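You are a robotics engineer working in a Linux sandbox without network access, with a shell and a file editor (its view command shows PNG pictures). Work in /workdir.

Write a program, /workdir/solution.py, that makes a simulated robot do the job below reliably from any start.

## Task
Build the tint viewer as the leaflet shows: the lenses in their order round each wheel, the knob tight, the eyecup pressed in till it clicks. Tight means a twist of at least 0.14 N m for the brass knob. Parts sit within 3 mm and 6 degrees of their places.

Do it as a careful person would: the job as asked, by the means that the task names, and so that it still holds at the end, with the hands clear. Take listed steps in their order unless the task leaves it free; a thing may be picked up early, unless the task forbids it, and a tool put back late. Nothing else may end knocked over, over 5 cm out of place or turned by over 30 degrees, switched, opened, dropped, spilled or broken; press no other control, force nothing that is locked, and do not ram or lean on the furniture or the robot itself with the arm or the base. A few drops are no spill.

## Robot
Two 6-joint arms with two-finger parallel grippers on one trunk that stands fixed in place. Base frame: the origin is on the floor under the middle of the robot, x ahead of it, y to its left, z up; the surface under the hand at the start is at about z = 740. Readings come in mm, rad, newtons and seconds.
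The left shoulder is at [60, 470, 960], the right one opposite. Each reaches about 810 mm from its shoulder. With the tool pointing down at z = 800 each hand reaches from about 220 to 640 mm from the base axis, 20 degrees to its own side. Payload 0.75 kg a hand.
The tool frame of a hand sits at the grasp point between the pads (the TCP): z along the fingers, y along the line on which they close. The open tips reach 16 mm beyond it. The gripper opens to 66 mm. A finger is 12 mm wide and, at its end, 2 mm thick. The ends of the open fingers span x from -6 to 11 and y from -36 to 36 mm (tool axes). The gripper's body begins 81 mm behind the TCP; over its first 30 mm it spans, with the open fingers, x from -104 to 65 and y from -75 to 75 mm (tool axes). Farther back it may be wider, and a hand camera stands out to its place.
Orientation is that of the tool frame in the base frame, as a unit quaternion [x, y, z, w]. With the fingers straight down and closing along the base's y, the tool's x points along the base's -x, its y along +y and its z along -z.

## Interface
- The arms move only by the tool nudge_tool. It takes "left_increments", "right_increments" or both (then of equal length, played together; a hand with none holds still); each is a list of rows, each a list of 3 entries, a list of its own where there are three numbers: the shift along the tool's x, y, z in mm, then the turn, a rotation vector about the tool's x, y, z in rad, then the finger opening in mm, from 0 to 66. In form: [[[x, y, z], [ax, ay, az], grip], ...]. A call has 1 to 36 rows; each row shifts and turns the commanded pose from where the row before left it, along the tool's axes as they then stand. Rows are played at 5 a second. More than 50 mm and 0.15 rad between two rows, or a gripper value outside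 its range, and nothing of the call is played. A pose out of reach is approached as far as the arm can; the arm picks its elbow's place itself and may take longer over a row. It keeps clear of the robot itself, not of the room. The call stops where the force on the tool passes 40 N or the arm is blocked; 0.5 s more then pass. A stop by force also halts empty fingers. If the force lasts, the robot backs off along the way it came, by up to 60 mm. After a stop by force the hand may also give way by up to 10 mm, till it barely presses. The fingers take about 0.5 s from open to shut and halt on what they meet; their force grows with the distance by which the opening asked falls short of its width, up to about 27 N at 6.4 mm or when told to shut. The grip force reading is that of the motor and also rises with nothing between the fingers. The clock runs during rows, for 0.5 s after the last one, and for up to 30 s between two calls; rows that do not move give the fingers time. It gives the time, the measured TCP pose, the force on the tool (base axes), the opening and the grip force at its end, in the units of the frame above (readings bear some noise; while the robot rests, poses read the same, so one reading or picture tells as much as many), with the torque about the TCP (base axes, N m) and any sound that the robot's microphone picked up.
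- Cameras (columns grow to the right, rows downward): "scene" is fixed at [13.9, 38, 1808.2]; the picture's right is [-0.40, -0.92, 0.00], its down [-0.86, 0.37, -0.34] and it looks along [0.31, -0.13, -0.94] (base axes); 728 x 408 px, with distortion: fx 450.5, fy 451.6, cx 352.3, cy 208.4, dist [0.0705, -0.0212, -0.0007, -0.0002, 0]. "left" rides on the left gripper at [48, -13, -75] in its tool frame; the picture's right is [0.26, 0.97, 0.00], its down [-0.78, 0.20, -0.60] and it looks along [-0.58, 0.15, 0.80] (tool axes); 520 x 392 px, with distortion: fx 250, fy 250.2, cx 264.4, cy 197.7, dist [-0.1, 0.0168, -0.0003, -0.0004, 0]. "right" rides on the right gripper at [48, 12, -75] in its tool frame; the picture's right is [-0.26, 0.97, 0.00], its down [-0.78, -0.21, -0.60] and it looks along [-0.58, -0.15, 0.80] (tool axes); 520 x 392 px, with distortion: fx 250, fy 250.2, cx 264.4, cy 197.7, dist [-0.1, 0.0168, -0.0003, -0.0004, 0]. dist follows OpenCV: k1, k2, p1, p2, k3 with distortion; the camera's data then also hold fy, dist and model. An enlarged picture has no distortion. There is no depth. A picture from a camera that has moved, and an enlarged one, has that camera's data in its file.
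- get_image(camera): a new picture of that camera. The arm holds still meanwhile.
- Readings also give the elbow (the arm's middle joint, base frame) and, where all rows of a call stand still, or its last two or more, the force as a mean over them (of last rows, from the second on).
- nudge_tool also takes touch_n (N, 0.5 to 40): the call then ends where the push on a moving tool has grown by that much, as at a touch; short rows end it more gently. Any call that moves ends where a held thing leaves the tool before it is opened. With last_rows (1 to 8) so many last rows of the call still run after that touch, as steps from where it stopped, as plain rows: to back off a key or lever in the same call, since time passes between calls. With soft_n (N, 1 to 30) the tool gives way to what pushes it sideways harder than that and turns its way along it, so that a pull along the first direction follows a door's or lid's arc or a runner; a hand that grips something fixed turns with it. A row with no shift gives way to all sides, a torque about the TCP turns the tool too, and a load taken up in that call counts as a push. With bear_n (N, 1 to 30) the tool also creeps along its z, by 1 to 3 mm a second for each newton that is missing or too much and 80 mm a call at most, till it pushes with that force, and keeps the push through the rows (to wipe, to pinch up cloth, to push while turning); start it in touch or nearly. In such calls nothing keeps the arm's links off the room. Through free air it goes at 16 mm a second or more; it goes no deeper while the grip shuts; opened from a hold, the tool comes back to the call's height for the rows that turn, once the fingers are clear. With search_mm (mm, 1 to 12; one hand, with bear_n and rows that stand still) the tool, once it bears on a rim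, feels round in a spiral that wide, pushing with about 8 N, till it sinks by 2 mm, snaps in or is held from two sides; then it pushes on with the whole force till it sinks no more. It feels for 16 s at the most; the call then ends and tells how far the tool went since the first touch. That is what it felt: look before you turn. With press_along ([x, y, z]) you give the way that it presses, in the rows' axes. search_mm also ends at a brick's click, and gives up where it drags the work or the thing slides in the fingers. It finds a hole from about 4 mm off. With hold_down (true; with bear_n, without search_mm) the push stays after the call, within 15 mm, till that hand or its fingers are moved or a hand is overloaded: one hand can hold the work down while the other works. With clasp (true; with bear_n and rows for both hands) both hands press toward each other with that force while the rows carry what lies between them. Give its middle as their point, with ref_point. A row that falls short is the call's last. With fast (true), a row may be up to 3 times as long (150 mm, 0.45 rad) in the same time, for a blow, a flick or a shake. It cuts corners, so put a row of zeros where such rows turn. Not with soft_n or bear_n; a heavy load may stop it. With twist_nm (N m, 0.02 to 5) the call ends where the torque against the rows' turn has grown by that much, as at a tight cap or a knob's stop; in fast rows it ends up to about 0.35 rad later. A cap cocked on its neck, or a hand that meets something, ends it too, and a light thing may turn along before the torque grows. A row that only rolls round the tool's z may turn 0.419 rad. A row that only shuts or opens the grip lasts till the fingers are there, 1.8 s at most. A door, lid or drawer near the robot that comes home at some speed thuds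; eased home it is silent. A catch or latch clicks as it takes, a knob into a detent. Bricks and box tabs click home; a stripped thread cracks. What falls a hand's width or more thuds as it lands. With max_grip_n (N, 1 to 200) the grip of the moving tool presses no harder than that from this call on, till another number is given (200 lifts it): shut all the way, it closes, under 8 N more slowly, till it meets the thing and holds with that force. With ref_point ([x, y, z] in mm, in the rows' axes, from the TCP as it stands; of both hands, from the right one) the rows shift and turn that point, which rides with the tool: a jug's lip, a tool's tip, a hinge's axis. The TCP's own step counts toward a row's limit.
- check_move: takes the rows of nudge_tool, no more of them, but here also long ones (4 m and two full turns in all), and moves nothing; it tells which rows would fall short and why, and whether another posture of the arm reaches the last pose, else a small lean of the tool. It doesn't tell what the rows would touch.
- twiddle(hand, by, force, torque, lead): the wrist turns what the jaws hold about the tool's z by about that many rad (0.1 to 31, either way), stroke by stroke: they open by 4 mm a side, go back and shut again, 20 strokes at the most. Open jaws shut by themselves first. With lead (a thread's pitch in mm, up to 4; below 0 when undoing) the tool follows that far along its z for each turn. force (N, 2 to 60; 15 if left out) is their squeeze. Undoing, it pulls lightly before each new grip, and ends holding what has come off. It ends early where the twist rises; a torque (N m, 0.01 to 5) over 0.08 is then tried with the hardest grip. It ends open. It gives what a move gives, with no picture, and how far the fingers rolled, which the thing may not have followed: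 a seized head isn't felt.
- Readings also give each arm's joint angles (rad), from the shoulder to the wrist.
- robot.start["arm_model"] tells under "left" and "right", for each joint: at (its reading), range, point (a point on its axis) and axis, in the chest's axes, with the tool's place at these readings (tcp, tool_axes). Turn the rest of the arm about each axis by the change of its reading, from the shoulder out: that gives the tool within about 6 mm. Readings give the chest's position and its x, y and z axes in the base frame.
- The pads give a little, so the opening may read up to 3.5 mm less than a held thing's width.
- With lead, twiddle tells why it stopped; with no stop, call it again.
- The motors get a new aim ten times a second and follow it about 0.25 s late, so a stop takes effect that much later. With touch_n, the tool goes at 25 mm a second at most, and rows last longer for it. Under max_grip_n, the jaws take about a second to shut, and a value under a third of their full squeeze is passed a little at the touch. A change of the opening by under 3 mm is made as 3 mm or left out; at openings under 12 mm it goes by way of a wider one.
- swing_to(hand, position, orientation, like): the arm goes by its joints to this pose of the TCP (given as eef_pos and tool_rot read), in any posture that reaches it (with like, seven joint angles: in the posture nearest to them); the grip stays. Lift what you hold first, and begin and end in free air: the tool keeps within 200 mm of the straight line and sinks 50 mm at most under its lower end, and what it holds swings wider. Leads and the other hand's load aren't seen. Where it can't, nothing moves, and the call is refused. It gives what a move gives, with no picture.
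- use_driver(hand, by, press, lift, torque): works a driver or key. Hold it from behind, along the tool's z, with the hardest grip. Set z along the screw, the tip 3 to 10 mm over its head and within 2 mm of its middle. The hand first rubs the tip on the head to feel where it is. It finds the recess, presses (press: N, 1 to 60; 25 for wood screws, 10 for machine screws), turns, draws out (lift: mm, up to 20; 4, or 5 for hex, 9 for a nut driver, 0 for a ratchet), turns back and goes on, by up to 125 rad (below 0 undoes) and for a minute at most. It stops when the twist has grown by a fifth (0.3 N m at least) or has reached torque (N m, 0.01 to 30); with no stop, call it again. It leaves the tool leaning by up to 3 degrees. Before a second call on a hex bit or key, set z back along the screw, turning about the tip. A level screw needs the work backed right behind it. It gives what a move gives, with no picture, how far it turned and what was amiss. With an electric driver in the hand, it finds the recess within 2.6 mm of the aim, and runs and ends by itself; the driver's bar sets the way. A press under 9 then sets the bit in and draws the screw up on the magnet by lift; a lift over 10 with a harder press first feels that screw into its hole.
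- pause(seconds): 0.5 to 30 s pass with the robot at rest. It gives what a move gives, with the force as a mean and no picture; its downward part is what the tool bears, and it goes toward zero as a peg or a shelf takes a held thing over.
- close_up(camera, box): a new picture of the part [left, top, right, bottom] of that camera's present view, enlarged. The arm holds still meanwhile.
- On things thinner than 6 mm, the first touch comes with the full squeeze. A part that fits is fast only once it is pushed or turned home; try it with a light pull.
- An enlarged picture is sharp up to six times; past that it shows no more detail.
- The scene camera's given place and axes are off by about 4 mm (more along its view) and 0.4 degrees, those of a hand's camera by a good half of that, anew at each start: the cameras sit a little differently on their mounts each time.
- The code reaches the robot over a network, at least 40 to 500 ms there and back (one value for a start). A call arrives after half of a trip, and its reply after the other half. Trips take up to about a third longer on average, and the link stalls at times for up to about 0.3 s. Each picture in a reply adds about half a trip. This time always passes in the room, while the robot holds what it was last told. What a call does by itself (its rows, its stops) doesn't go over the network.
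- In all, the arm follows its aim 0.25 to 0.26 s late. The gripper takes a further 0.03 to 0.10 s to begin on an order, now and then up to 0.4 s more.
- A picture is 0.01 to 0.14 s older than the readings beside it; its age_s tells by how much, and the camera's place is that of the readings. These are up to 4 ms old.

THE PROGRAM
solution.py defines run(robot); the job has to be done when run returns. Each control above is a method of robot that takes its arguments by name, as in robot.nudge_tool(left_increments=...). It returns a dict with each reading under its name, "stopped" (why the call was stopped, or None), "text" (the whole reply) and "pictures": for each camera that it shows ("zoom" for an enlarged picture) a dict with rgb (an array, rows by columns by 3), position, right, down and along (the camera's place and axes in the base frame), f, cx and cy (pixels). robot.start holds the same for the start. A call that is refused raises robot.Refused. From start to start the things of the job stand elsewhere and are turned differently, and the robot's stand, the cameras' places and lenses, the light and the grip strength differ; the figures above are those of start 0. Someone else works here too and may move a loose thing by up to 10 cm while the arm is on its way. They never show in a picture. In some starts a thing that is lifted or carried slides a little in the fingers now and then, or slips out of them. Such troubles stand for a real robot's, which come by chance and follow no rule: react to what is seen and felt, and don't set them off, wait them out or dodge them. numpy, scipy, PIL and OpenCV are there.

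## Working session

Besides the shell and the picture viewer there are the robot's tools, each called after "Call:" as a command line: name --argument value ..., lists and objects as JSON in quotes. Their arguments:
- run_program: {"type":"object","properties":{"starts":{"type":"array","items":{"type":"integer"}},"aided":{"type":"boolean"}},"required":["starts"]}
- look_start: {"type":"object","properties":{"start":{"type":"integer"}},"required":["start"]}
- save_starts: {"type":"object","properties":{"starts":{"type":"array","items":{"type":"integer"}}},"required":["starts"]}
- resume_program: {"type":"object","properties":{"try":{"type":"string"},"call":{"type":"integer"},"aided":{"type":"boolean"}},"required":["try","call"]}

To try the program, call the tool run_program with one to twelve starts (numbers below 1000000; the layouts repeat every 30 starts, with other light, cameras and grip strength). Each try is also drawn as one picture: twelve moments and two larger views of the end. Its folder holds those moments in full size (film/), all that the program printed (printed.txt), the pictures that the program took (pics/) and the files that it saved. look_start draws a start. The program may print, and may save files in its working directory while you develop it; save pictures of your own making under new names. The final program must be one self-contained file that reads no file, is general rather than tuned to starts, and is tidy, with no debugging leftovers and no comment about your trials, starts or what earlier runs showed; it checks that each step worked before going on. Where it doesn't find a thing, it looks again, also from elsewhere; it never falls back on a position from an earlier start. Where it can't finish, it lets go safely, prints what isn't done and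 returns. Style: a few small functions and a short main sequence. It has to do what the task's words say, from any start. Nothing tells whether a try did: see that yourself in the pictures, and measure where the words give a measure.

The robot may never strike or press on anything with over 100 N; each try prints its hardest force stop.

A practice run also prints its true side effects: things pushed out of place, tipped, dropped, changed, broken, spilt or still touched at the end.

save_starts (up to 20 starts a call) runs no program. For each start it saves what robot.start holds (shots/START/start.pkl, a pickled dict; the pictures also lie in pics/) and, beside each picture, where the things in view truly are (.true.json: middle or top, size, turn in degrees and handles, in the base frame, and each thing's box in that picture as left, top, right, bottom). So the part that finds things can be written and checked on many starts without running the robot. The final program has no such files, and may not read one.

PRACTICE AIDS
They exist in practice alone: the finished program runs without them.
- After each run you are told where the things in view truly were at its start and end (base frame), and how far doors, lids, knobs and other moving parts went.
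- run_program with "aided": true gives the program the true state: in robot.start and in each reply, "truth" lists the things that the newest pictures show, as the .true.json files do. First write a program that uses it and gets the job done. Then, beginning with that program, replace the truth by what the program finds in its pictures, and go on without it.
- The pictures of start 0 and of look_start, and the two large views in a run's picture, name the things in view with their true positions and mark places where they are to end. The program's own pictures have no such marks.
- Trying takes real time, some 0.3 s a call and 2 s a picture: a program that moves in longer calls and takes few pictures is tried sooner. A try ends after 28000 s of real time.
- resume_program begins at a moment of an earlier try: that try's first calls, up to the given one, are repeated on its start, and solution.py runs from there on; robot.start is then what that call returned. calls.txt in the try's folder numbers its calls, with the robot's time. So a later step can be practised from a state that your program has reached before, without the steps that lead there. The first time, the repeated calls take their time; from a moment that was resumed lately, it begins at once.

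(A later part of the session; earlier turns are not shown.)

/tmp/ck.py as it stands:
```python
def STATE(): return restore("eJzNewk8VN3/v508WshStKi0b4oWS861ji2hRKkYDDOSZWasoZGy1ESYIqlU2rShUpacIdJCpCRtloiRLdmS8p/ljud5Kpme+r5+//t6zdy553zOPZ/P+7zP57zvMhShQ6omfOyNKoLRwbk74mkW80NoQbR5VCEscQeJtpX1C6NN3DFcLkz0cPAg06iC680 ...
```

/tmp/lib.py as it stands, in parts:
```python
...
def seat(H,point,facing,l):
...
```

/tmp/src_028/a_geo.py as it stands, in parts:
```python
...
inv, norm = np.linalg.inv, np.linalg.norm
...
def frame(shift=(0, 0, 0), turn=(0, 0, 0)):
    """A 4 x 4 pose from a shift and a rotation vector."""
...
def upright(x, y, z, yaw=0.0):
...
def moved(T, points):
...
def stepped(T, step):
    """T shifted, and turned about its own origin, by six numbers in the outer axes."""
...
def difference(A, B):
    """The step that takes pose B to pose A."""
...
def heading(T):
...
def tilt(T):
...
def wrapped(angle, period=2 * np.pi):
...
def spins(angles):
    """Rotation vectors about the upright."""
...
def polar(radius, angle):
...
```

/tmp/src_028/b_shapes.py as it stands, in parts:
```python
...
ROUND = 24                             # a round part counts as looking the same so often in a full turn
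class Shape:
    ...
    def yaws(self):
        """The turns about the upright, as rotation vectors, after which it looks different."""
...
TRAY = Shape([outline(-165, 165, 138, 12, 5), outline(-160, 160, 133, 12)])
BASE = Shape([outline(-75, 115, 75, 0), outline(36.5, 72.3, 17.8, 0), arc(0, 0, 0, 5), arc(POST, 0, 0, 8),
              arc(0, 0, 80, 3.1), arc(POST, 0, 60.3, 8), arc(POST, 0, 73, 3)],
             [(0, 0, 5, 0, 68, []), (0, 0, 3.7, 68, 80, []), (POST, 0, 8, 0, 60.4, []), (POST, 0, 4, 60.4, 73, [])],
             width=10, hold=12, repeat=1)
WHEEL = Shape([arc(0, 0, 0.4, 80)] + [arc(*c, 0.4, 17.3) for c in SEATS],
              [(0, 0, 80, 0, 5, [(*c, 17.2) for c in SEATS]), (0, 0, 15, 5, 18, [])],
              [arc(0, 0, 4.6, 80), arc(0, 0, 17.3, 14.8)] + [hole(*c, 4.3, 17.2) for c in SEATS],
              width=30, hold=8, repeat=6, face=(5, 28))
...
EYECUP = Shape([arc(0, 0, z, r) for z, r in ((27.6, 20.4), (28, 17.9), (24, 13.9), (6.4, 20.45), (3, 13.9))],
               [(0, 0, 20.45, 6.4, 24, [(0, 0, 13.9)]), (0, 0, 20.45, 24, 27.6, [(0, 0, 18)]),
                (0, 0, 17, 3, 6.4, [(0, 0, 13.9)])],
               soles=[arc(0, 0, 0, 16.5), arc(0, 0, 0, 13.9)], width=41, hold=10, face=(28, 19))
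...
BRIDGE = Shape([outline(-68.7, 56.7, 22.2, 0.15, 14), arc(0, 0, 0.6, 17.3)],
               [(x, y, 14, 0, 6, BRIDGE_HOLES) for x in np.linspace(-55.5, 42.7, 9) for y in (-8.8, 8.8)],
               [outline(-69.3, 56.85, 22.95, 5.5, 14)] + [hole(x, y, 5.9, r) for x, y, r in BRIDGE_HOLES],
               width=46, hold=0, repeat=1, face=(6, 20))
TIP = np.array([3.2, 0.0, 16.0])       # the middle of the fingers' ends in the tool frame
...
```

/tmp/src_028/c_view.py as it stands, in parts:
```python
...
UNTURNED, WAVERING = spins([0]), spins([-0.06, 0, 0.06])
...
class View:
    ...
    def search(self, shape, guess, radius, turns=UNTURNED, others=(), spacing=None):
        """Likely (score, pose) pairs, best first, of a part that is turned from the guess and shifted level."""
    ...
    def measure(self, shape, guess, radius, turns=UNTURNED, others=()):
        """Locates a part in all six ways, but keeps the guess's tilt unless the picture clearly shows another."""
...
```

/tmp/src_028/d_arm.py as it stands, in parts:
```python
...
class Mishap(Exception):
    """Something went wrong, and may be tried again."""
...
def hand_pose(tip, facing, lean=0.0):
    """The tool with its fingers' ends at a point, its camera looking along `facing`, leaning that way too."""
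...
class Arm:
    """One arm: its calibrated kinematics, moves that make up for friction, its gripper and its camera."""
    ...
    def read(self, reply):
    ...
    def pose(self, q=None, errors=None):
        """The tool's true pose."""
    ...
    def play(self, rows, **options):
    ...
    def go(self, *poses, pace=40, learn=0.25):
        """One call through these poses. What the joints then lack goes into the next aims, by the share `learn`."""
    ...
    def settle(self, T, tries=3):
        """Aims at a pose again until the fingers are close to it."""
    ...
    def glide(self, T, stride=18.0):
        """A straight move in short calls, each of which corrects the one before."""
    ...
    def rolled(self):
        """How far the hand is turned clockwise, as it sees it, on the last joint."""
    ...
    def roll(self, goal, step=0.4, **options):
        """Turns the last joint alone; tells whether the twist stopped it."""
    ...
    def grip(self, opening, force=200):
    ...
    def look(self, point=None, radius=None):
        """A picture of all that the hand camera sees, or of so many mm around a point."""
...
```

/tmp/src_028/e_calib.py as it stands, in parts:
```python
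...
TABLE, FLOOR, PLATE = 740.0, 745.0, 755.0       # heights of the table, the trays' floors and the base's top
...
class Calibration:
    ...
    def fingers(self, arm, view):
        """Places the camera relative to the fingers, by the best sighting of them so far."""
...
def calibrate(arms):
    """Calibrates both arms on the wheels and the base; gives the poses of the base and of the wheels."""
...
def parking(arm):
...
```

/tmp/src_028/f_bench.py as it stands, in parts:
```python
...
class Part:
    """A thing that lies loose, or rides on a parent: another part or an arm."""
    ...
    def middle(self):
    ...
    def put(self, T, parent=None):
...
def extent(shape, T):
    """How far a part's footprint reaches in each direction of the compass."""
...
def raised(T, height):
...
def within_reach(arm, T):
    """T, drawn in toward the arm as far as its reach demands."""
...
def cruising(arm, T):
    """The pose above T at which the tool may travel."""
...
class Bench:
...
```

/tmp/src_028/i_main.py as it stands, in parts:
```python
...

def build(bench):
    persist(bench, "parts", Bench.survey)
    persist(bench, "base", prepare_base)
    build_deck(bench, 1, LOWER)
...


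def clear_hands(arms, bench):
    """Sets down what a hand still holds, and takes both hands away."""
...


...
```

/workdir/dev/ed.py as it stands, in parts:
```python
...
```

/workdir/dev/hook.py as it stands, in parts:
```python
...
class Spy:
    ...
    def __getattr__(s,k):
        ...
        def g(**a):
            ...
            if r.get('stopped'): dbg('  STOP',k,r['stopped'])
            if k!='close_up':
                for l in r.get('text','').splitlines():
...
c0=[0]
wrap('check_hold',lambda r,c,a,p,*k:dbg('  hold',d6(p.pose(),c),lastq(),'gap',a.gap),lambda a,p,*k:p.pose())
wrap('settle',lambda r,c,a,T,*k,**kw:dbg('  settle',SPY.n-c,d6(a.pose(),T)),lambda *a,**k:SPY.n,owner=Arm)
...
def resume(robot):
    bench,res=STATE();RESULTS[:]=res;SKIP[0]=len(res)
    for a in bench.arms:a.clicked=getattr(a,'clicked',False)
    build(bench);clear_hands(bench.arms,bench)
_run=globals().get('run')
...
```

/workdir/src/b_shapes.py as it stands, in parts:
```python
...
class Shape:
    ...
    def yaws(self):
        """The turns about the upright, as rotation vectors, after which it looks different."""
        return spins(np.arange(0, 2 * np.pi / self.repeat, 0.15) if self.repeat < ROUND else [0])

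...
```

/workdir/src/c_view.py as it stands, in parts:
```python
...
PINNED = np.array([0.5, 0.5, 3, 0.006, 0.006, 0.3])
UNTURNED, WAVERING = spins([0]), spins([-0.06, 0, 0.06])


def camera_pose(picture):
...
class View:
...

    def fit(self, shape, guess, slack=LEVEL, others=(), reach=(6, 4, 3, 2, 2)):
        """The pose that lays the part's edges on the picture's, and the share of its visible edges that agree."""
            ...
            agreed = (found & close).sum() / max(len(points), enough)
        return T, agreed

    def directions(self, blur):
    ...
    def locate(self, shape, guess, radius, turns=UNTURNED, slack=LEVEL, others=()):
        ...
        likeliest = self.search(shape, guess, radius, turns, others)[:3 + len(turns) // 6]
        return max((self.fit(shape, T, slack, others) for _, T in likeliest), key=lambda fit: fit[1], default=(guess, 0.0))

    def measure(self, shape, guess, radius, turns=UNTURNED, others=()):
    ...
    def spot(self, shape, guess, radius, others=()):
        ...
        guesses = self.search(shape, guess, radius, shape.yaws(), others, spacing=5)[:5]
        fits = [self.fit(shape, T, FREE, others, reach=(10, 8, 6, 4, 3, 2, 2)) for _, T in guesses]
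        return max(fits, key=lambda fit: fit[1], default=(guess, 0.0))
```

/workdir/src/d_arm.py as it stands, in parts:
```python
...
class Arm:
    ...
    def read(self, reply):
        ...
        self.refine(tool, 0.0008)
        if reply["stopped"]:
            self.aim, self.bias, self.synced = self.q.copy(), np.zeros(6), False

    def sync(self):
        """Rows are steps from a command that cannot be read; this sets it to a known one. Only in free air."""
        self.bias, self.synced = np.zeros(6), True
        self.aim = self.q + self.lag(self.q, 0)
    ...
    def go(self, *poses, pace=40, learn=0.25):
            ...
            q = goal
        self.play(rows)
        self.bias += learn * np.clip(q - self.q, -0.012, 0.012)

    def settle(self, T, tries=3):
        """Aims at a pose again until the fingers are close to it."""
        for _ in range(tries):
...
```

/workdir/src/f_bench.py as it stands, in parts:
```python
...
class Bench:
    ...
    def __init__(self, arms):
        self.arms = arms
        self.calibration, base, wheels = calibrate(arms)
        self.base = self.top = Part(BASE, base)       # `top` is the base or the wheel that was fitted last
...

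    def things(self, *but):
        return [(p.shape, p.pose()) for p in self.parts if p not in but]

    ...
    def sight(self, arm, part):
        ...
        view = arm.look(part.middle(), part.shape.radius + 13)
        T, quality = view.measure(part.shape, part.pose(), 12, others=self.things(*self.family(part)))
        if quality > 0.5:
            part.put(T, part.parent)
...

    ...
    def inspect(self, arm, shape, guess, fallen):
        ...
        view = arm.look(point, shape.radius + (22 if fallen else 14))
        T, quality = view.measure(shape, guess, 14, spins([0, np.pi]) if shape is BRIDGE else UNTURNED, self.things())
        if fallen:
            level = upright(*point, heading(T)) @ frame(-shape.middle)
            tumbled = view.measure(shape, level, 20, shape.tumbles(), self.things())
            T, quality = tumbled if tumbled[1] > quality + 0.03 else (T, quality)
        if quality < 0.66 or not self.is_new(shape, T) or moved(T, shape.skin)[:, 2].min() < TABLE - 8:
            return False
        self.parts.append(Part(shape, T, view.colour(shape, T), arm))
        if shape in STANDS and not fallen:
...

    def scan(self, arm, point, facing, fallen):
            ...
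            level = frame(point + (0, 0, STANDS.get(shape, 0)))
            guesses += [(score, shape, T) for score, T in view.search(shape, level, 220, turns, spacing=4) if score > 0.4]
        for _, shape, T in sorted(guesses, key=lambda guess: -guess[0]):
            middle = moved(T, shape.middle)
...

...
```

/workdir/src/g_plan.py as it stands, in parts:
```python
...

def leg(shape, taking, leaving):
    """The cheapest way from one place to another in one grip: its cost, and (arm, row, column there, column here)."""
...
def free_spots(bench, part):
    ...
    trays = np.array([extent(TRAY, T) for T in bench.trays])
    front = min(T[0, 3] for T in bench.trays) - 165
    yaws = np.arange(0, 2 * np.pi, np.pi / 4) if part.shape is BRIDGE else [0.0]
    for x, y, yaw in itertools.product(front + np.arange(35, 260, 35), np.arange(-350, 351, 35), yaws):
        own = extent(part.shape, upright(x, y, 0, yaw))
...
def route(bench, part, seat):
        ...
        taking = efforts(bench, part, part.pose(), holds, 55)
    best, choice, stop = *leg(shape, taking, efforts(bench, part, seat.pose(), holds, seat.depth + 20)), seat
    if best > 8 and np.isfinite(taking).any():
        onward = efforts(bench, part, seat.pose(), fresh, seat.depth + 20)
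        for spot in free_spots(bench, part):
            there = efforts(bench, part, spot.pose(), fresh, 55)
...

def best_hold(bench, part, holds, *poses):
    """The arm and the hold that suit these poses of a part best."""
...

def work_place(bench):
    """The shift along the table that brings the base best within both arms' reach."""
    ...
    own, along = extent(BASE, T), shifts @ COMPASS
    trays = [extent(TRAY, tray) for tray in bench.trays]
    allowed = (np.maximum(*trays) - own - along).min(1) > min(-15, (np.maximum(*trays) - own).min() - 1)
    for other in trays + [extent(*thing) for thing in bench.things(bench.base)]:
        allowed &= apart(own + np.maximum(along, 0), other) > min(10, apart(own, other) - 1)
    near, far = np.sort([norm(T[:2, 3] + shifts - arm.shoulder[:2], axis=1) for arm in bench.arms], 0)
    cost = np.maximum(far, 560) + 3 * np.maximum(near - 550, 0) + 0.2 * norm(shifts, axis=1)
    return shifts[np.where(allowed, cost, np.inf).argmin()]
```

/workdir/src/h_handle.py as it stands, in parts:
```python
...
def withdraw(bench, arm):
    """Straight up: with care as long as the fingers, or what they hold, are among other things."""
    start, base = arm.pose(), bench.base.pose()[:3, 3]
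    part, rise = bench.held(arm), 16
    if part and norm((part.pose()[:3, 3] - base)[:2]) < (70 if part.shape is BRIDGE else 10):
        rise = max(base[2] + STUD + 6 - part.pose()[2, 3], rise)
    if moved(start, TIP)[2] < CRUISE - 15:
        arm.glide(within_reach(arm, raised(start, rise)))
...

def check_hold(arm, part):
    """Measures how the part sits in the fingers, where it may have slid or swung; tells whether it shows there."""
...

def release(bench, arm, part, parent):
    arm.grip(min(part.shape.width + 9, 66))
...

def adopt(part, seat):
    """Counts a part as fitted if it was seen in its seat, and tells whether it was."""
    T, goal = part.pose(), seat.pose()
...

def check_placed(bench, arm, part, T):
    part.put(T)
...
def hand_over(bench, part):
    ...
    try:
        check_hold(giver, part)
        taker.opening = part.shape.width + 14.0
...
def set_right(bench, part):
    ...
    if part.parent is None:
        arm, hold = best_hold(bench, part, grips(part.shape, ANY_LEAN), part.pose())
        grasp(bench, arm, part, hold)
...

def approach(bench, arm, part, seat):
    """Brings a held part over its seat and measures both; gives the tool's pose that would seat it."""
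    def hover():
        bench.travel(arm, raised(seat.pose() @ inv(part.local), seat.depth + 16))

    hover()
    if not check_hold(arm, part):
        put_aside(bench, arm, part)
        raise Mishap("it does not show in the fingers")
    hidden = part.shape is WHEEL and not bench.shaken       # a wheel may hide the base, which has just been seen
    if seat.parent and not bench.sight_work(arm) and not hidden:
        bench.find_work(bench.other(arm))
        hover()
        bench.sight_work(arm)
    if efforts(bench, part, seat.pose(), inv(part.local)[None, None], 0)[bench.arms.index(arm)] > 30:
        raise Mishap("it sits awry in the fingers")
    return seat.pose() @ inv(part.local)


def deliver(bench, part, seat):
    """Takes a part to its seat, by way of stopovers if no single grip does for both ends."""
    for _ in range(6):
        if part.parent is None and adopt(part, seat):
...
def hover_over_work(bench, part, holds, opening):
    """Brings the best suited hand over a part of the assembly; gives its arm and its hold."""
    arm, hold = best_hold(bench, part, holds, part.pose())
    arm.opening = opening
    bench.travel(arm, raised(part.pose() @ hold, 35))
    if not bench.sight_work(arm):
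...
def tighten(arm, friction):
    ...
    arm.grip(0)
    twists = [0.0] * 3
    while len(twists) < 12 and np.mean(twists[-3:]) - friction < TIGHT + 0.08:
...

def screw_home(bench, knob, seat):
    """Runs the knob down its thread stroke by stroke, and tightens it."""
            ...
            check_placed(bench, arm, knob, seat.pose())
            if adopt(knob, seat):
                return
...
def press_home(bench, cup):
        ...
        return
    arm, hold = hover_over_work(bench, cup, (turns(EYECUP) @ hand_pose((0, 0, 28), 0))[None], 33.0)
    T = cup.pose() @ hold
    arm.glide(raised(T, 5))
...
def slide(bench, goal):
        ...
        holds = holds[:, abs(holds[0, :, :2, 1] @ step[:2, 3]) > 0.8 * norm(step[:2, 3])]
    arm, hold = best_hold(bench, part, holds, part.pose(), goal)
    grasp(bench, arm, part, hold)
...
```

```bash
cd /workdir && python3 dev/show.py 028_start18 "c[221,225,244,226]" 2 1.5; cp v/a.png v/b.png; grep -h " work " runs/028_*/dbg.txt | grep -o "\[[0-9., ]*\]$" | tr -d '[]' | awk -F, '{a[int($1*20)/20]++; if(NF>1)b[int($2*10)/10]++} END{for(k in a)print "top",k,a[k]; for(k in b)print "under",k,b[k]}' | sort; grep -h " sight " runs/028_*/dbg.txt | awk '{a[$4" "int($NF*10)/10]++} END{for(k in a)print k,a[k]}' | sort | tr '\n' ';'
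```

```text
181
top 0.25 2
top 0.3 2
top 0.35 1
top 0.4 1
top 0.6 10
top 0.65 29
top 0.7 18
top 0.75 35
top 0.8 28
top 0.85 12
top 0.9 11
top 0.95 4
top 1 2
under 0 2
under 0.1 4
under 0.2 6
under 0.3 5
under 0.4 11
under 0.5 12
under 0.6 19
under 0.7 22
under 0.8 19
BRIDGE 0.7 1;BRIDGE 0.8 5;BRIDGE 0.9 5;EYECUP 0.9 9;KNOB 0.8 27;KNOB 0.9 11;LENS 0.1 1;LENS 0.6 1;LENS 0.7 1;LENS 0.8 30;LENS 0.9 150;SPACER 0.7 1;SPACER 0.8 10;SPACER 0.9 32;SPACER 1 2;WHEEL 0.3 1;WHEEL 0.5 1;WHEEL 0.6 1;WHEEL 0.7 5;WHEEL 0.8 10;WHEEL 0.9 15;
```

View /workdir/v/b.png

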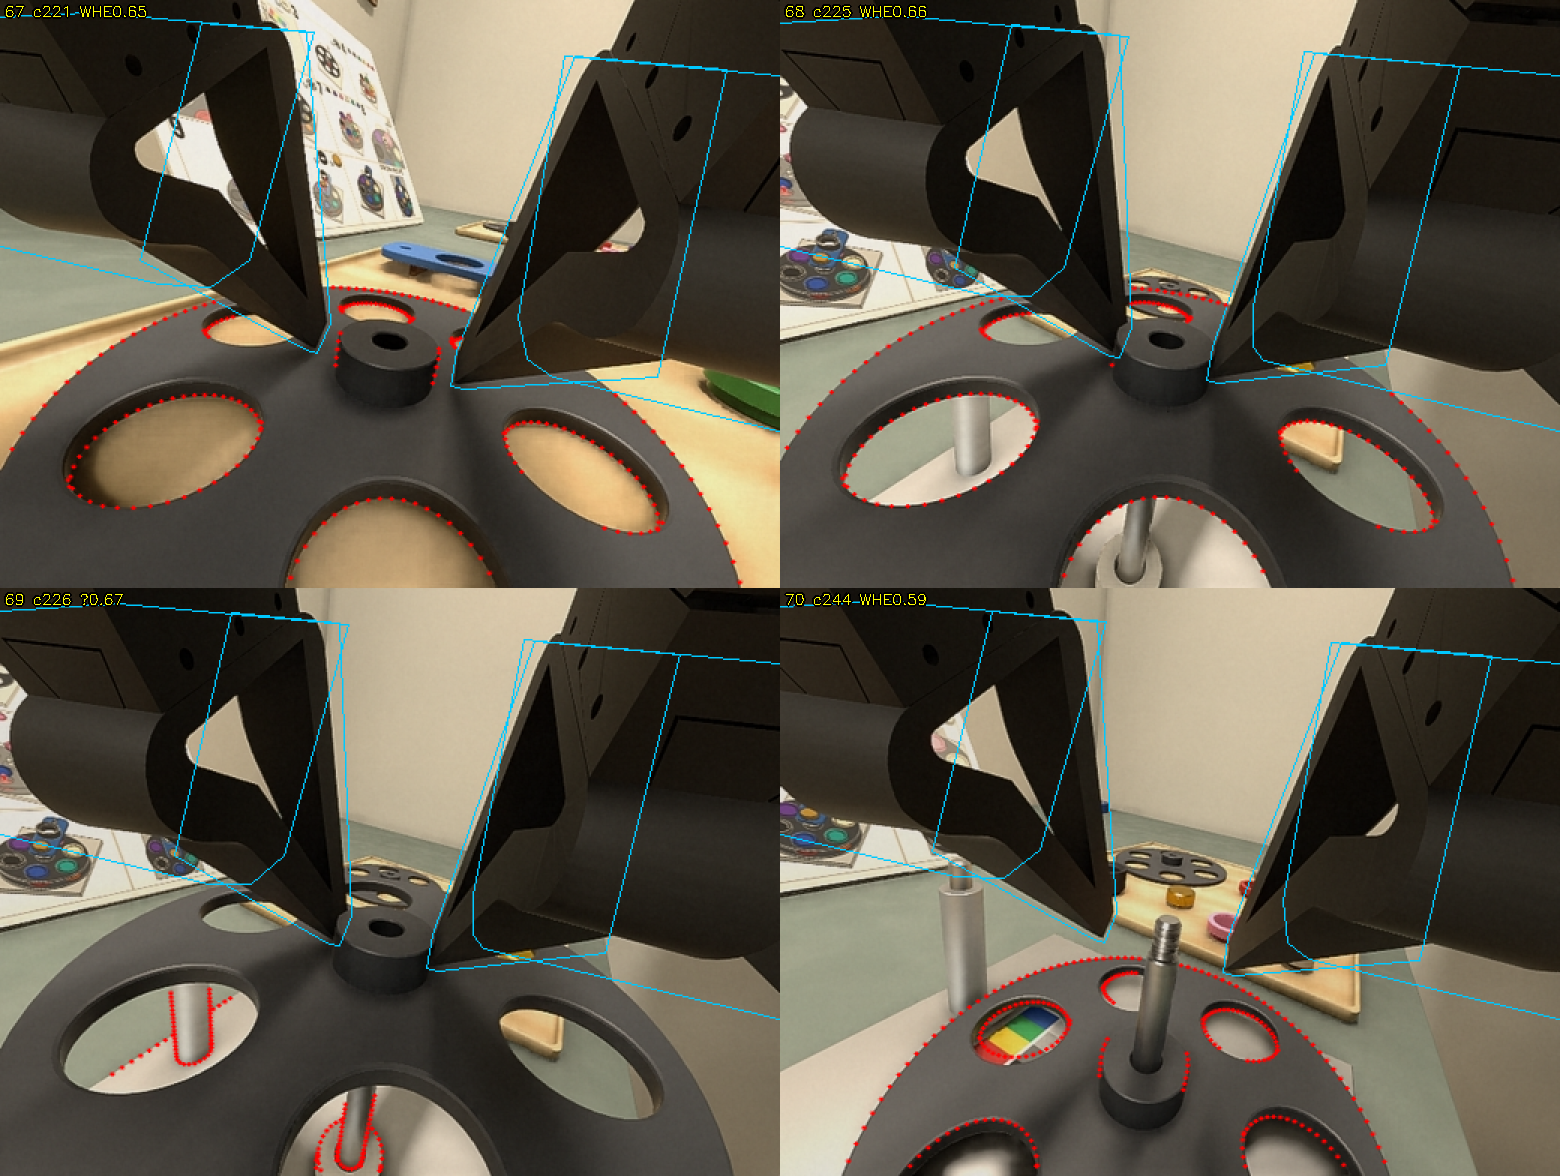

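```bash
cd /workdir && cat dev/plays.py; python3 dev/plays.py 028_start13 113 136 | cut -c1-210; grep -h settle runs/028_*/dbg.txt | sed 's/.*settle//' | tr -d '[]' | awk '{n++; e=sqrt($2*$2+$3*$3); a[$1]++; if(e>2||$4>3||$4<-3)print} END{print n; for(k in a)print k,a[k]}'
```

```text
# python3 dev/plays.py run a b
import sys
exec(open('/workdir/dev/load.py').read())
a,b=int(sys.argv[2]),int(sys.argv[3]);last={}
for e in log(sys.argv[1]):
    if e['kind']=='play':
        p=last.get(e['side']);last[e['side']]=e
        if a<=e['n']<=b and p:
            print(e['n'],e['side'][0],'q',e['q'].round(3),'daim',((e['aim']-p['aim'])*1000).round().astype(int),'lag',((e['aim']-e['q'])*1000).round().astype(int),'tip',moved(e['pose'],TIP).round(1),'F',e['force'].round())
113 r q [ 0.31 -0.34  2.21 -0.06  1.29  0.21] daim [ -53   -3 -364   27  508  176] lag [ -4  -1 -10   4  -1  -1] tip [ 290.7 -399.8  959.6] F [-2. -1. -1.]
114 l q [0.74 1.01 0.27 0.01 1.83 0.06] daim [  555  1068 -1273     3   207  -261] lag [ 121 -305  662    2 -371   -3] tip [483.6  86.6 937.1] F [-2.  2.  0.]
116 l q [0.74 1.03 0.24 0.01 1.84 0.05] daim [ -43  211 -189   28 -227 -173] lag [  78 -109  504   29 -604 -168] tip [485.4  85.2 937.6] F [-0.  0.  1.]
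118 l q [0.74 1.02 0.3  0.01 1.81 0.05] daim [ -54  -28 -274  -23  440  146] lag [  25 -125  167    7 -130  -23] tip [485.1  85.9 926.4] F [ 2. -3.  0.]
119 l q [0.74 0.96 0.47 0.02 1.68 0.04] daim [  9 -26 101   3 -98 -19] lag [  33  -97  104    6 -103  -26] tip [486.7  82.4 909.4] F [ 6. -6.  1.]
120 l q [0.76 0.94 0.56 0.02 1.59 0.02] daim [ 10 -11  73   2 -84 -19] lag [ 31 -88  87   8 -96 -30] tip [485.3  74.8 893.9] F [ 6. -6. -0.]
121 l q [0.77 0.93 0.64 0.02 1.5  0.  ] daim [  9  -3  57   3 -77 -19] lag [ 31 -74  63  11 -84 -31] tip [484.2  68.1 879.5] F [ 5. -4. -0.]
122 l q [ 0.78  0.92  0.7   0.02  1.43 -0.02] daim [  8   4  46   4 -71 -20] lag [ 30 -68  50  11 -79 -32] tip [482.7  61.2 863.9] F [ 6. -6. -0.]
123 l q [ 0.78  0.93  0.77  0.02  1.34 -0.04] daim [  8  45  37   4 -67 -20] lag [ 31 -25  21  13 -61 -31] tip [481.4  56.7 843.2] F [ 1. -1.  1.]
124 l q [ 0.79  0.93  0.8   0.03  1.28 -0.06] daim [  7  17  24   4 -64 -20] lag [ 30 -17  11   9 -60 -25] tip [479.5  48.9 828.3] F [ 0. -0.  1.]
125 l q [ 0.8   0.95  0.83  0.03  1.21 -0.07] daim [  7  22  17   4 -61 -18] lag [ 32 -10  -1  11 -51 -31] tip [480.7  43.3 811.9] F [-1.  0.  1.]
126 l q [ 0.8   0.97  0.83  0.04  1.15 -0.1 ] daim [  7  25   0   5 -58 -20] lag [ 31 -11  -7  12 -50 -30] tip [482.3  34.6 796.6] F [0. 0. 1.]
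127 l q [ 0.81  0.99  0.85  0.04  1.08 -0.12] daim [  6  28   5   5 -55 -21] lag [ 32  -4 -20  13 -42 -30] tip [482.8  29.1 780.1] F [ 1. -2.  1.]
128 l q [ 0.81  1.    0.88  0.04  1.07 -0.12] daim [-3 -5 18 -2 -5  2] lag [ 30  -9 -27  12 -35 -29] tip [479.5  32.4 772. ] F [ 2. -2. -0.]
129 l q [ 0.81  1.    0.88  0.04  1.07 -0.12] daim [  2  14 -11   2  -6  -2] lag [ 30   1 -37  13 -40 -33] tip [478.9  32.2 769.9] F [-3.  2.  1.]
130 l q [ 0.81  1.01  0.87  0.04  1.06 -0.12] daim [  1  14 -11   2  -8  -2] lag [ 31   3 -38  16 -41 -30] tip [480.4  30.7 765.9] F [-3.  4.  1.]
131 l q [ 0.81  1.01  0.87  0.04  1.06 -0.12] daim [ 0  3 -3  1  0  1] lag [ 32   4 -41  17 -40 -29] tip [480.2  30.9 764.7] F [-4.  4.  0.]
132 l q [ 0.81  1.02  0.86  0.04  1.06 -0.12] daim [ 0  3 -3  1  0  0] lag [ 31   1 -38  13 -41 -29] tip [479.4  29.3 763.1] F [-3.  4.  1.]
133 l q [ 0.81  1.02  0.85  0.04  1.06 -0.12] daim [-1  2 -3 -2 -1  0] lag [ 30   0 -36  11 -42 -29] tip [480.2  28.6 763.1] F [-4.  4.  1.]
136 l q [ 0.79  0.99  0.86  0.04  1.13 -0.1 ] daim [-30 -67  16 -11  74  31] lag [ 18 -37 -24   6 -38 -18] tip [481.6  44.6 777.3] F [ 2. -3. -2.]
 1  3.1  0.  -0.9  0.  0. -0.
 3 -4.6  4.8 -4.9 0.8 0.9 0.1
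 1 0.5 1.4 3.7  0.3 -0.1  0.2
 1 -0.   1.1 -3.3  0.2  0.1 -0.1
239
0 160
1 66
2 10
3 3
```

```bash
cd /workdir && python3 dev/plays.py 028_start13 88 116 | cut -c1-210; python3 - <<'EOF'
exec(open('/workdir/dev/load.py').read())
for e in log('028_start13'):
    if e['kind']=='call' and 104<=e['n']<=116 and e['name']!='close_up': print(e['n'],e['name'],e['args'],e['r']['t'],e['r']['text'][:60].replace('\n','|'),e['r']['left_eef_pos'])
for r in ('0','2','3','13','17','18'):
  print(r,[(e['n'],e['side'][0],int(abs(e['aim']-e['q'])[:5].max()*1000)) for e in log('028_start'+r) if e['kind']=='play' and abs(e['aim']-e['q'])[:5].max()>0.04][:30])
EOF
```

```text
88 r q [ 0.94  0.07  2.11 -0.07  0.83 -0.02] daim [  34 -254  770  -19 -677 -625] lag [  3 -16  -3  -2  -6   1] tip [ 276.3 -187.3  872.5] F [ 1.  2. -1.]
90 r q [ 0.69  0.4   1.6  -0.07  1.   -0.04] daim [-253  353 -523    7  181  -21] lag [ -4   1 -20  -2   4   3] tip [ 430.  -174.   873.8] F [-2. -1.  0.]
92 r q [ 0.89 -0.1   2.32 -0.08  0.79  0.  ] daim [ 205 -505  741  -12 -222   43] lag [ 0 -1  0 -3 -9  0] tip [ 250.6 -244.2  869.6] F [-0. -0.  2.]
94 r q [ 0.84  0.27  1.84 -0.07  0.91 -0.03] daim [ -61  363 -487    7  120  -32] lag [-5 -2  0  0 -5  0] tip [ 349.9 -161.   870. ] F [0. 0. 1.]
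96 r q [ 0.89 -0.1   2.33 -0.07  0.78  0.  ] daim [  58 -360  495   -7 -131   32] lag [ 1  0 -5 -6 -3  2] tip [ 250.1 -245.7  866. ] F [-1. -0.  1.]
98 r q [ 0.49 -0.09  2.32 -0.08  0.78 -0.  ] daim [-400    2   -9   -1    4    0] lag [ 0 -1  2 -2 -4  6] tip [ 326.9 -335.5  868.8] F [0. 1. 2.]
100 r q [ 0.31 -0.34  2.2  -0.06  1.29  0.21] daim [-181 -259 -128   21  513  210] lag [ -4 -13  -9   2  -1   0] tip [ 291.2 -399.4  961.6] F [ 0.  0. -2.]
101 l q [ 0.14 -0.38  2.16  0.01  1.35 -0.74] daim [ -159   -35   -57    -2    88 -1063] lag [ -2  -7 -19   2   2  -6] tip [291.6 441.7 982.4] F [ 0.  1. -2.]
103 l q [ 0.14 -0.23  2.48 -0.    0.73  0.09] daim [  -4  161  335  -15 -625  850] lag [-1  2  0 -3 -4 12] tip [309.3 439.7 863.7] F [0. 0. 1.]
105 l q [ 0.75 -0.93  2.77 -0.03  1.14  0.31] daim [ 778 -869  431  -33  448  254] lag [ 168 -166  139   -5   36   49] tip [147.9 399.9 892.9] F [ 1. -1.  1.]
107 l q [ 0.24 -0.26  2.03  0.01  1.35  0.37] daim [-611  760 -718   48   93  -34] lag [ 62 -77 159   3 -90 -52] tip [322.7 407.4 989.4] F [-2. -1. -1.]
108 r q [ 0.32 -0.31  2.09 -0.06  1.38 -0.8 ] daim [    9    43  -116    -1    90 -1020] lag [  0  -2 -11  -2   0  -8] tip [ 305.8 -396.4  986.6] F [-2. -1. -1.]
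110 l q [ 0.24 -0.26  2.03  0.01  1.35  0.37] daim [  7 -20  14   0  -7  -5] lag [ 65 -94 174   3 -93 -57] tip [323.3 406.2 990.3] F [ 3. -0.  1.]
111 r q [ 0.36 -0.34  2.56 -0.09  0.79  0.04] daim [  43  -22  482  -25 -600  840] lag [-3  7  0  0 -8 -4] tip [ 272.4 -396.7  868.5] F [ 1. -1.  1.]
113 r q [ 0.31 -0.34  2.21 -0.06  1.29  0.21] daim [ -53   -3 -364   27  508  176] lag [ -4  -1 -10   4  -1  -1] tip [ 290.7 -399.8  959.6] F [-2. -1. -1.]
114 l q [0.74 1.01 0.27 0.01 1.83 0.06] daim [  555  1068 -1273     3   207  -261] lag [ 121 -305  662    2 -371   -3] tip [483.6  86.6 937.1] F [-2.  2.  0.]
116 l q [0.74 1.03 0.24 0.01 1.84 0.05] daim [ -43  211 -189   28 -227 -173] lag [  78 -109  504   29 -604 -168] tip [485.4  85.2 937.6] F [-0.  0.  1.]
105 nudge_tool {'left_increments': 14} 212.6 t: 212.6|left_eef_pos: [149.7, 395.0, 909.9]|left_tool_rot:  [149.7, 395.0, 909.9]
107 nudge_tool {'left_increments': 9} 216.1 t: 216.1|left_eef_pos: [328.5, 402.4, 1005.4]|left_tool_rot: [328.5, 402.4, 1005.4]
108 nudge_tool {'right_increments': 9} 218.8 t: 218.8|left_eef_pos: [329.0, 402.8, 1005.6]|left_tool_rot: [329.0, 402.8, 1005.6]
110 nudge_tool {'left_increments': 6} 221.7 t: 221.7|left_eef_pos: [329.0, 401.2, 1006.3]|left_tool_rot: [329.0, 401.2, 1006.3]
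111 nudge_tool {'right_increments': 10} 224.6 t: 224.6|left_eef_pos: [328.5, 401.3, 1006.6]|left_tool_rot: [328.5, 401.3, 1006.6]
113 nudge_tool {'right_increments': 7} 227.7 t: 227.7|left_eef_pos: [328.5, 401.3, 1006.6]|left_tool_rot: [328.5, 401.3, 1006.6]
114 nudge_tool {'left_increments': 12} 231.3 t: 231.3|left_eef_pos: [483.7, 76.5, 952.4]|left_tool_rot: [ [483.7, 76.5, 952.4]
116 nudge_tool {'left_increments': 7} 233.8 t: 233.8|left_eef_pos: [485.3, 75.3, 952.9]|left_tool_rot: [ [485.3, 75.3, 952.9]
0 [(124, 'r', 40), (125, 'r', 49), (126, 'r', 47), (127, 'r', 45), (128, 'r', 47), (129, 'r', 46), (130, 'r', 44), (131, 'r', 44), (142, 'l', 43), (194, 'l', 40), (198, 'l', 51), (205, 'l', 43), (206, 'l', 41), (244, 'l', 46), (248, 'l', 51), (249, 'l', 48), (308, 'l', 44), (309, 'l', 41), (313, 'l', 53), (314, 'l', 53), (472, 'l', 40), (473, 'l', 49), (493, 'l', 45), (549, 'r', 40), (550, 'r', 43), (551, 'r', 42), (552, 'r', 44), (554, 'r', 44), (555, 'r', 41), (602, 'l', 41)]
2 [(119, 'r', 45), (120, 'r', 45), (121, 'r', 48), (122, 'r', 55), (123, 'r', 58), (124, 'r', 58), (125, 'r', 53), (126, 'r', 49), (169, 'r', 50), (170, 'r', 49), (185, 'r', 56), (186, 'r', 49), (256, 'r', 46), (278, 'r', 41), (305, 'l', 43), (306, 'l', 40), (323, 'r', 43), (327, 'r', 41), (355, 'l', 46), (356, 'l', 50), (372, 'l', 47), (374, 'l', 45), (381, 'l', 41), (382, 'l', 44), (402, 'r', 42), (403, 'r', 43), (423, 'r', 41), (510, 'l', 48), (511, 'l', 42), (536, 'l', 44)]
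3 [(34, 'r', 44), (110, 'r', 51), (111, 'r', 48), (112, 'r', 51), (113, 'r', 48), (114, 'r', 51), (115, 'r', 47), (116, 'r', 49), (117, 'r', 50), (118, 'r', 47), (122, 'r', 41), (133, 'l', 41), (191, 'l', 46), (192, 'l', 46), (214, 'l', 51), (215, 'l', 50), (217, 'l', 49), (218, 'l', 42), (238, 'l', 46), (243, 'l', 48), (253, 'l', 48), (258, 'l', 45), (263, 'l', 44), (275, 'l', 41), (278, 'l', 41)]
13 [(105, 'l', 167), (107, 'l', 159), (110, 'l', 174), (114, 'l', 662), (116, 'l', 604), (118, 'l', 167), (119, 'l', 104), (120, 'l', 96), (121, 'l', 84), (122, 'l', 79), (123, 'l', 61), (124, 'l', 60), (125, 'l', 51), (126, 'l', 49), (127, 'l', 42), (130, 'l', 40), (131, 'l', 41), (132, 'l', 41), (133, 'l', 41), (137, 'l', 54), (154, 'l', 48), (155, 'l', 45), (156, 'l', 46), (157, 'l', 49), (158, 'l', 52), (159, 'l', 45), (160, 'l', 51), (214, 'r', 43), (218, 'r', 41), (222, 'r', 45)]
17 [(30, 'r', 47), (104, 'l', 47), (105, 'l', 50), (106, 'l', 60), (107, 'l', 68), (108, 'l', 57), (111, 'l', 42), (112, 'l', 42), (126, 'r', 50), (127, 'r', 46), (130, 'r', 44), (131, 'r', 40), (138, 'l', 40), (163, 'r', 49), (170, 'r', 47), (171, 'r', 44), (182, 'r', 42), (189, 'r', 45), (197, 'r', 41), (198, 'r', 40), (241, 'l', 47), (248, 'l', 45), (249, 'l', 50), (270, 'r', 42), (289, 'r', 43), (290, 'r', 41), (308, 'l', 47), (319, 'l', 52), (320, 'l', 43), (337, 'r', 43)]
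18 [(107, 'r', 45), (109, 'r', 44), (110, 'r', 44), (111, 'r', 41), (112, 'r', 43), (113, 'r', 49), (131, 'r', 45), (159, 'r', 47), (187, 'r', 40), (205, 'r', 41), (223, 'l', 50), (228, 'l', 46), (233, 'l', 42), (236, 'l', 43), (237, 'l', 60), (242, 'l', 59), (243, 'l', 53), (279, 'l', 42), (299, 'r', 46), (330, 'l', 47), (331, 'l', 51), (390, 'l', 41), (404, 'r', 45), (434, 'r', 40), (478, 'r', 40), (490, 'r', 46), (494, 'r', 40), (500, 'r', 41), (524, 'r', 43), (525, 'r', 43)]
```

```bash
cd /workdir && cat > /tmp/e.py <<'EOF'
exec(open('/workdir/dev/ed.py').read())
# --- pictures
sub(C,'''UNTURNED, WAVERING = spins([0]), spins([-0.06, 0, 0.06])
''','''UNTURNED, WAVERING = spins([0]), spins([-0.06, 0, 0.06])
NARROW, WIDE = (6, 4, 3, 2, 2), (12, 9, 6, 4, 3, 2, 2)        # how many pixels a fit reaches for edges, round by round
''')
sub(C,'others=(), reach=(6, 4, 3, 2, 2)):','others=(), reach=NARROW):')
sub(C,'''        return T, agreed
''','''        spin = difference(inv(guess) @ T, np.eye(4))[5] if shape.repeat == ROUND else 0
        return T @ upright(0, 0, 0, -spin), agreed
''')
sub(C,'''        return max((self.fit(shape, T, slack, others) for _, T in likeliest), key=lambda fit: fit[1], default=(guess, 0.0))
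''','''        fits = [self.fit(shape, T, slack, others, reach) for _, T in likeliest for reach in (NARROW, WIDE)]
        return max(fits, key=lambda fit: fit[1], default=(guess, 0.0))
''')
sub(C,'reach=(10, 8, 6, 4, 3, 2, 2))','WIDE)')
sub(B,'np.arange(0, 2 * np.pi / self.repeat, 0.15)','np.arange(0, 2 * np.pi / self.repeat, 0.13)')
# --- arm
sub(D,'''        if reply["stopped"]:
            self.aim, self.bias, self.synced = self.q.copy(), np.zeros(6), False
''','''        if reply["stopped"]:
            self.lose_track()

    def lose_track(self):
        self.aim, self.bias, self.synced = self.q.copy(), np.zeros(6), False
''')
sub(D,'''        self.play(rows)
        self.bias +=''','''        self.play(rows)
        if norm(difference(poses[-1], self.pose())[:3]) > 30:
            self.lose_track()
            raise Mishap(f"the {self.side} arm fell short")
        self.bias +=''')
# --- bench
between(F,'''        self.arms = arms
        self.calibration, base''','''    def things(''','''        self.arms, self.parts, self.stands, self.trays = arms, [], [], []
        self.calibration = self.base = self.top = self.lost = None        # `top`: the base, or the last wheel on it
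        self.shaken = False

    def set_up(self):
        """Calibrates the arms, and finds the base, the wheels and the trays."""
        self.calibration, base, wheels = calibrate(self.arms)
        self.base = self.top = Part(BASE, base)
        self.parts = [self.base] + [Part(WHEEL, T) for T in wheels]
        self.trays = [self.find_tray(arm, T) for arm, T in zip(self.arms, wheels)]

    def front(self):
        """Where the table's top safely begins, a little before the trays."""
        return min(T[0, 3] for T in self.trays) - 200

''')
sub(F,'''        T, quality = view.measure(part.shape, part.pose(), 12, others=self.things(*self.family(part)))
''','''        turns = UNTURNED if part.shape.repeat == ROUND else WAVERING
        T, quality = view.measure(part.shape, part.pose(), 12, turns, self.things(*self.family(part)))
''')
sub(F,'''guess, 14, spins([0, np.pi]) if shape is BRIDGE else UNTURNED, self.things())
        if fallen:
''','''guess, 14, shape.yaws(), self.things())
        if fallen and quality < 0.85:
''')
sub(F,'''        if quality < 0.66 or not self.is_new(shape, T) or moved(T, shape.skin)[:, 2].min() < TABLE - 8:
            return False
''','''        sunk = moved(T, shape.skin)[:, 2].min() < TABLE - 8
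        if quality < (0.66 if shape.repeat == ROUND else 0.57) or sunk or not self.is_new(shape, T):
            return False
''')
sub(F,'''            guesses += [(score, shape, T) for score, T in view.search(shape, level, 220, turns, spacing=4) if score > 0.4]
''','''            peaks = view.search(shape, level, 220, turns, spacing=4)
            guesses += [(score, shape, T) for score, T in peaks if score > 0.4 and T[0, 3] > self.front() - 15]
''')
# --- plan
sub(G,'''    front = min(T[0, 3] for T in bench.trays) - 165
''','')
sub(G,'front + np.arange(35, 260, 35)','bench.front() + np.arange(70, 295, 35)')
sub(G,'''    best, choice, stop = *leg(shape, taking, efforts(bench, part, seat.pose(), holds, seat.depth + 20)), seat
    if best > 8 and np.isfinite(taking).any():
        onward = efforts(bench, part, seat.pose(), fresh, seat.depth + 20)
''','''    best, choice, stop = *leg(shape, taking, seating(bench, part, seat, holds)), seat
    if best > 8 and np.isfinite(taking).any():
        onward = seating(bench, part, seat, fresh)
''')
sub(G,'''def leg(shape,''','''def seating(bench, part, seat, holds):
    """The efforts at a seat; in a leaning hand, a part tends to jam on a long way down."""
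    jamming = 0.6 * seat.depth * np.maximum(np.arccos(-holds[..., 2, 2].clip(-1, 1)) - 0.3, 0)
    return efforts(bench, part, seat.pose(), holds, seat.depth + 20) + np.minimum(jamming, 12)


def leg(shape,''')
between(G,'def best_hold(','def work_place(','''def best_hold(bench, part, holds, rise, *poses):
    """The arm and the hold that suit these poses of a part best."""
    costs = sum(efforts(bench, part, T, holds, rise) for T in poses)
    index, row, column = np.unravel_index(costs.argmin(), costs.shape)
    if costs.min() == np.inf:
        raise Mishap("neither hand can get at it")
    return bench.arms[index], holds[row, column]


def meeting(bench, part, giver, taker):
    """A part's pose in the air with its top toward the taker, and the taker's hold, across the giver's fingers."""
    places = [frame((bench.front() + 110, y, 980), (np.pi / 2 * np.sign(giver.shoulder[1]), 0, 0)) for y in (-80, 0, 80)]
    poses = np.vstack([place @ turns(part.shape) for place in places])
    across = np.arctan2(part.local[1, 1], part.local[1, 0])
    holds = np.array([hand_pose((0, 0, part.shape.hold), across + turn) for turn in (0, np.pi)])
    giving = poses @ inv(part.local)
    costs = (strain(giver, giving, 2.8) + 3 * giving[:, 2, 2])[:, None] + strain(taker, poses[:, None] @ holds, 2.8)
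    row, column = np.unravel_index(costs.argmin(), costs.shape)
    return poses[row], holds[column]


''')
between(G,'''    trays = [extent(TRAY, tray) for tray in bench.trays]
    allowed''','''        allowed &=''','''    allowed = shifts[:, 0] > min(bench.front() - moved(T, BASE.skin)[:, 0].min(), -1)
    for other in [extent(TRAY, tray) for tray in bench.trays] + [extent(*thing) for thing in bench.things(bench.base)]:
''')
sub(G,'bench.things(bench.base)]:','bench.things(*bench.family(bench.base))]:')
sub(G,'''    for other in [extent(TRAY, tray) for tray in bench.trays] + [extent(*thing) for thing in bench.things(*bench.family(bench.base))]:
''','''    for shape, pose in [(TRAY, tray) for tray in bench.trays] + bench.things(*bench.family(bench.base)):
        other = extent(shape, pose)
''')
sub(G,'3 * np.maximum(near - 550, 0)','3 * np.maximum(near - 530, 0)')
# --- handling
sub(H,'''    start, base = arm.pose(), bench.base.pose()[:3, 3]
    part, rise = bench.held(arm), 16
    if part and norm((part.pose()[:3, 3] - base)[:2]) < (70 if part.shape is BRIDGE else 10):
        rise = max(base[2] + STUD + 6 - part.pose()[2, 3], rise)
''','''    start, part, rise = arm.pose(), bench.held(arm), 16
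    if part and norm(difference(part.pose(), bench.base.pose())[:2]) < (70 if part.shape is BRIDGE else 14):
        rise = max(PLATE + STUD + 6 - part.pose()[2, 3], rise)
''')
between(H,'def check_hold(','def release(','''def check_hold(bench, arm, part):
    """Measures how the part sits in the fingers, where it may have slid or swung; tells whether it shows there."""
    view, fits = arm.look(part.middle(), part.shape.radius + 15), []
    for swing in sorted(np.arange(-10, 11) * min(0.12, 4 / part.shape.radius), key=abs):
        guess = arm.pose() @ frame(TIP, (0, swing, 0)) @ frame(-TIP) @ part.local
        T, quality = view.measure(part.shape, guess, 9, others=bench.things(part))
        fits.append((quality - 0.2 * abs(swing), T))
        if fits[-1][0] > 0.68:
            break
    quality, T = max(fits, key=lambda fit: fit[0])
    if quality > 0.55:
        part.put(T, arm)
    return quality > 0.55


def wriggle(arm, T, radius):
    """Circles round a pose, pressing a little."""
    circle = [stepped(T, np.r_[polar(radius, a), -radius, 0, 0, 0.006 * radius * np.sin(2 * a)])
              for a in np.arange(0, 7, 0.9)]
    arm.go(*circle, T, pace=10, learn=0)


def lower(arm, T, depth):
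    """Brings the tool down to T from `depth` above it, or until the part is so far on that it slides home alone."""
    height = depth + 3
    arm.glide(raised(T, height))
    arm.settle(raised(T, height), 1)
    while height > -1.5:
        height = max(height - (6 if height > depth - 24 else 12), -1.5)
        arm.go(raised(T, height), pace=10, learn=0.1)
        for radius in (1.5, 2.5, 3.5, None):
            left = arm.pose()[2, 3] - T[2, 3]
            if left < max(height, 0) + 2.7 or depth == 0:
                break
            if left < depth - 17 and radius != 1.5:
                return arm.go(raised(T, left), pace=10, learn=0)
            if radius is None:
                raise Mishap("it does not go down")
            wriggle(arm, raised(T, height), radius)


''')
between(H,'def adopt(','def check_placed(','''def adopt(bench, part, seat):
    """Counts a part as fitted if it lies level at its seat's height, and tells so; the base may have slid with it."""
    T, goal = part.pose(), seat.pose()
    miss, turn = difference(T, goal), wrapped(heading(T) - heading(goal), 2 * np.pi / part.shape.repeat)
    if norm(miss[:2]) > 11 or abs(miss[2]) > 3 or tilt(T) > 0.09 or (part.shape is BRIDGE and abs(turn) > 0.2):
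        return False
    part.put(goal @ upright(0, 0, 0, turn if part.shape is WHEEL else 0), seat.parent)
    if norm(miss[:2]) > 3:
        bench.base.put(upright(*miss[:2], 0) @ bench.base.pose())
    return True


''')
sub(H,'adopt(part, seat):\n            return part','adopt(bench, part, seat):\n            return part')
sub(H,'adopt(knob, seat)','adopt(bench, knob, seat)')
sub(H,'check_hold(giver, part)','check_hold(bench, giver, part)')
sub(H,'grips(part.shape, ANY_LEAN), part.pose())','grips(part.shape, ANY_LEAN), 55, part.pose())')
between(H,'def approach(','def deliver(','''def approach(bench, arm, part, seat):
    """Brings a held part over its seat and measures both; gives the tool's pose that would seat it."""
    def hover(height=16):
        bench.travel(arm, within_reach(arm, raised(seat.pose() @ inv(part.local), seat.depth + height)))

    planned = part.local
    hover()
    if not check_hold(bench, arm, part):
        hover(60)
        if not check_hold(bench, arm, part):
            put_aside(bench, arm, part)
            raise Mishap("it does not show in the fingers")
    if tilt(inv(planned) @ part.local) > 0.1:
        raise Mishap("it has swung in the fingers")
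    hidden = part.shape is WHEEL and not bench.shaken       # a wheel may hide the base, which has just been seen
    if seat.parent and not bench.sight_work(arm) and not hidden:
        bench.find_work(bench.other(arm))
        raise Mishap("the base is not where it was")
    return seat.pose() @ inv(part.local)


''')
sub(H,'''    arm, hold = best_hold(bench, part, holds, part.pose())
    arm.opening''','''    arm, hold = best_hold(bench, part, holds, 30, part.pose())
    arm.opening''')
sub(H,'raised(part.pose() @ hold, 35))','raised(part.pose() @ hold, 30))')
between(H,'''    twists = [0.0] * 3''','def screw_home','''    twists, most = [0.0] * 2, 0.0
    while len(twists) < 12 and most < TIGHT + 0.07:
        arm.roll(arm.rolled() + 0.05)
        twists.append(arm.twist)
        most = max(most, np.mean(twists[-3:]) - friction)
    return most > TIGHT + 0.02


''')
sub(H,'''    arm, hold = hover_over_work(bench, cup, (turns(EYECUP) @ hand_pose((0, 0, 28), 0))[None], 33.0)
''','''    holds = [turns(EYECUP) @ hand_pose((min(40 * lean, 4), 0, 28 + 5 * lean), 0, lean) for lean in LEANS[:5]]
    arm, hold = hover_over_work(bench, cup, np.array(holds), 33.0)
''')
sub(H,'best_hold(bench, part, holds, part.pose(), goal)','best_hold(bench, part, holds, 80 if part is bench.base else 55, part.pose(), goal)')
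sub(I,'''def build(bench):
''','''def build(bench):
    persist(bench, "calibration", Bench.set_up)
''')
between(I,'def clear_hands(',None,'''def clear_hands(bench):
    """Sets down what a hand still holds, and takes both hands away."""
    for arm in bench.arms:
        try:
            if bench.held(arm):
                put_aside(bench, arm, bench.held(arm))
        except Mishap as mishap:
            print(f"setting a part down: {mishap}")
        try:
            arm.grip(min(arm.gap + 10, 66))
            arm.glide(cruising(arm, arm.pose()), 30)
            arm.go(parking(arm))
        except Mishap as mishap:
            print(f"clearing the hands: {mishap}")


def run(robot):
    bench = Bench([Arm(robot, side) for side in ("left", "right")])
    try:
        build(bench)
        print("The tint viewer is built.")
    except (Unfinished, robot.Refused) as trouble:
        print(f"The tint viewer is not finished, from this step on: {trouble}")
    clear_hands(bench)
''')
sub(HOOK,"lambda r,c,a,p,*k:dbg('  hold',d6(p.pose(),c),lastq(),'gap',a.gap),lambda a,p,*k:p.pose())","lambda r,c,b,a,p,*k:dbg('  hold',r,d6(p.pose(),c),lastq(),'gap',a.gap),lambda b,a,p,*k:p.pose())")
sub(HOOK,'clear_hands(bench.arms,bench)','clear_hands(bench)')
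sub(HOOK,'bench,res=STATE();RESULTS','bench,res=STATE();res=[None]*globals().get("PAD",0)+res;RESULTS')
EOF
python3 /tmp/e.py && python3 dev/lint.py | grep -v "unused local"; grep -h checkpoint runs/028_start3/dbg.txt runs/028_start2/dbg.txt runs/028_start17/dbg.txt runs/028_start18/dbg.txt| awk '{printf "%s %s %s %s; ",$1,$6,$7,$8}'; sed -n '/def draw_base_near/,/def prepare/p' src/i_main.py
```

```text
unused globals {'hole'}
unused methods set()
stored, never read set()
unknown attrs set()
long lines [(116, 124), (453, 122), (460, 126), (514, 125), (527, 123), (530, 121), (601, 123), (851, 130), (972, 121), (1029, 121), (1054, 124), (1127, 121)]
[41 1 parts ; [96 2 base ; [140 3 spacer ; [167 4 base ; [167 5 wheel ; [193 6 green lens; [41 1 parts ; [103 2 base ; [144 3 spacer ; [171 4 base ; [171 5 wheel ; [198 6 green lens; [219 7 brown lens; [240 8 grey lens; [262 9 red lens; [284 10 orange lens; [307 11 yellow lens; [329 12 wheel ; [332 13 spacer ; [357 14 base ; [357 15 wheel ; [383 16 pink lens; [404 17 purple lens; [425 18 black lens; [447 19 blue lens; [467 20 teal lens; [490 21 cream lens; [512 22 wheel ; [514 23 spacer ; [538 24 bridge ; [561 25 knob ; [582 26 tightening the; [651 27 eyecup ; [673 28 pressing the; [41 1 parts ; [89 2 base ; [145 3 spacer ; [172 4 base ; [172 5 wheel ; [199 6 green lens; [221 7 brown lens; [250 8 grey lens; [271 9 red lens; [291 10 orange lens; [321 11 yellow lens; [343 12 wheel ; [345 13 spacer ; [374 14 base ; [374 15 wheel ; [39 1 parts ; [94 2 base ; [149 3 spacer ; [175 4 base ; [211 5 wheel ; [244 6 green lens; [310 7 brown lens; [332 8 grey lens; [353 9 red lens; [373 10 orange lens; [414 11 yellow lens; [436 12 wheel ; [455 13 spacer ; [480 14 base ; [480 15 wheel ; [506 16 pink lens; [526 17 purple lens; [546 18 black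 lens; [568 19 blue lens; [610 20 teal lens; [633 21 cream lens; [676 22 wheel ; [678 23 spacer ; [703 24 bridge ; def draw_base_near(bench):
    """Draws the base to where both arms reach all of it."""
    for _ in range(2):
        if norm(work_place(bench)) > 20:
            slide(bench, upright(*work_place(bench), 0) @ bench.base.pose())
            bench.find_work(bench.nearest(bench.base.middle()))


def prepare_base(bench):
```

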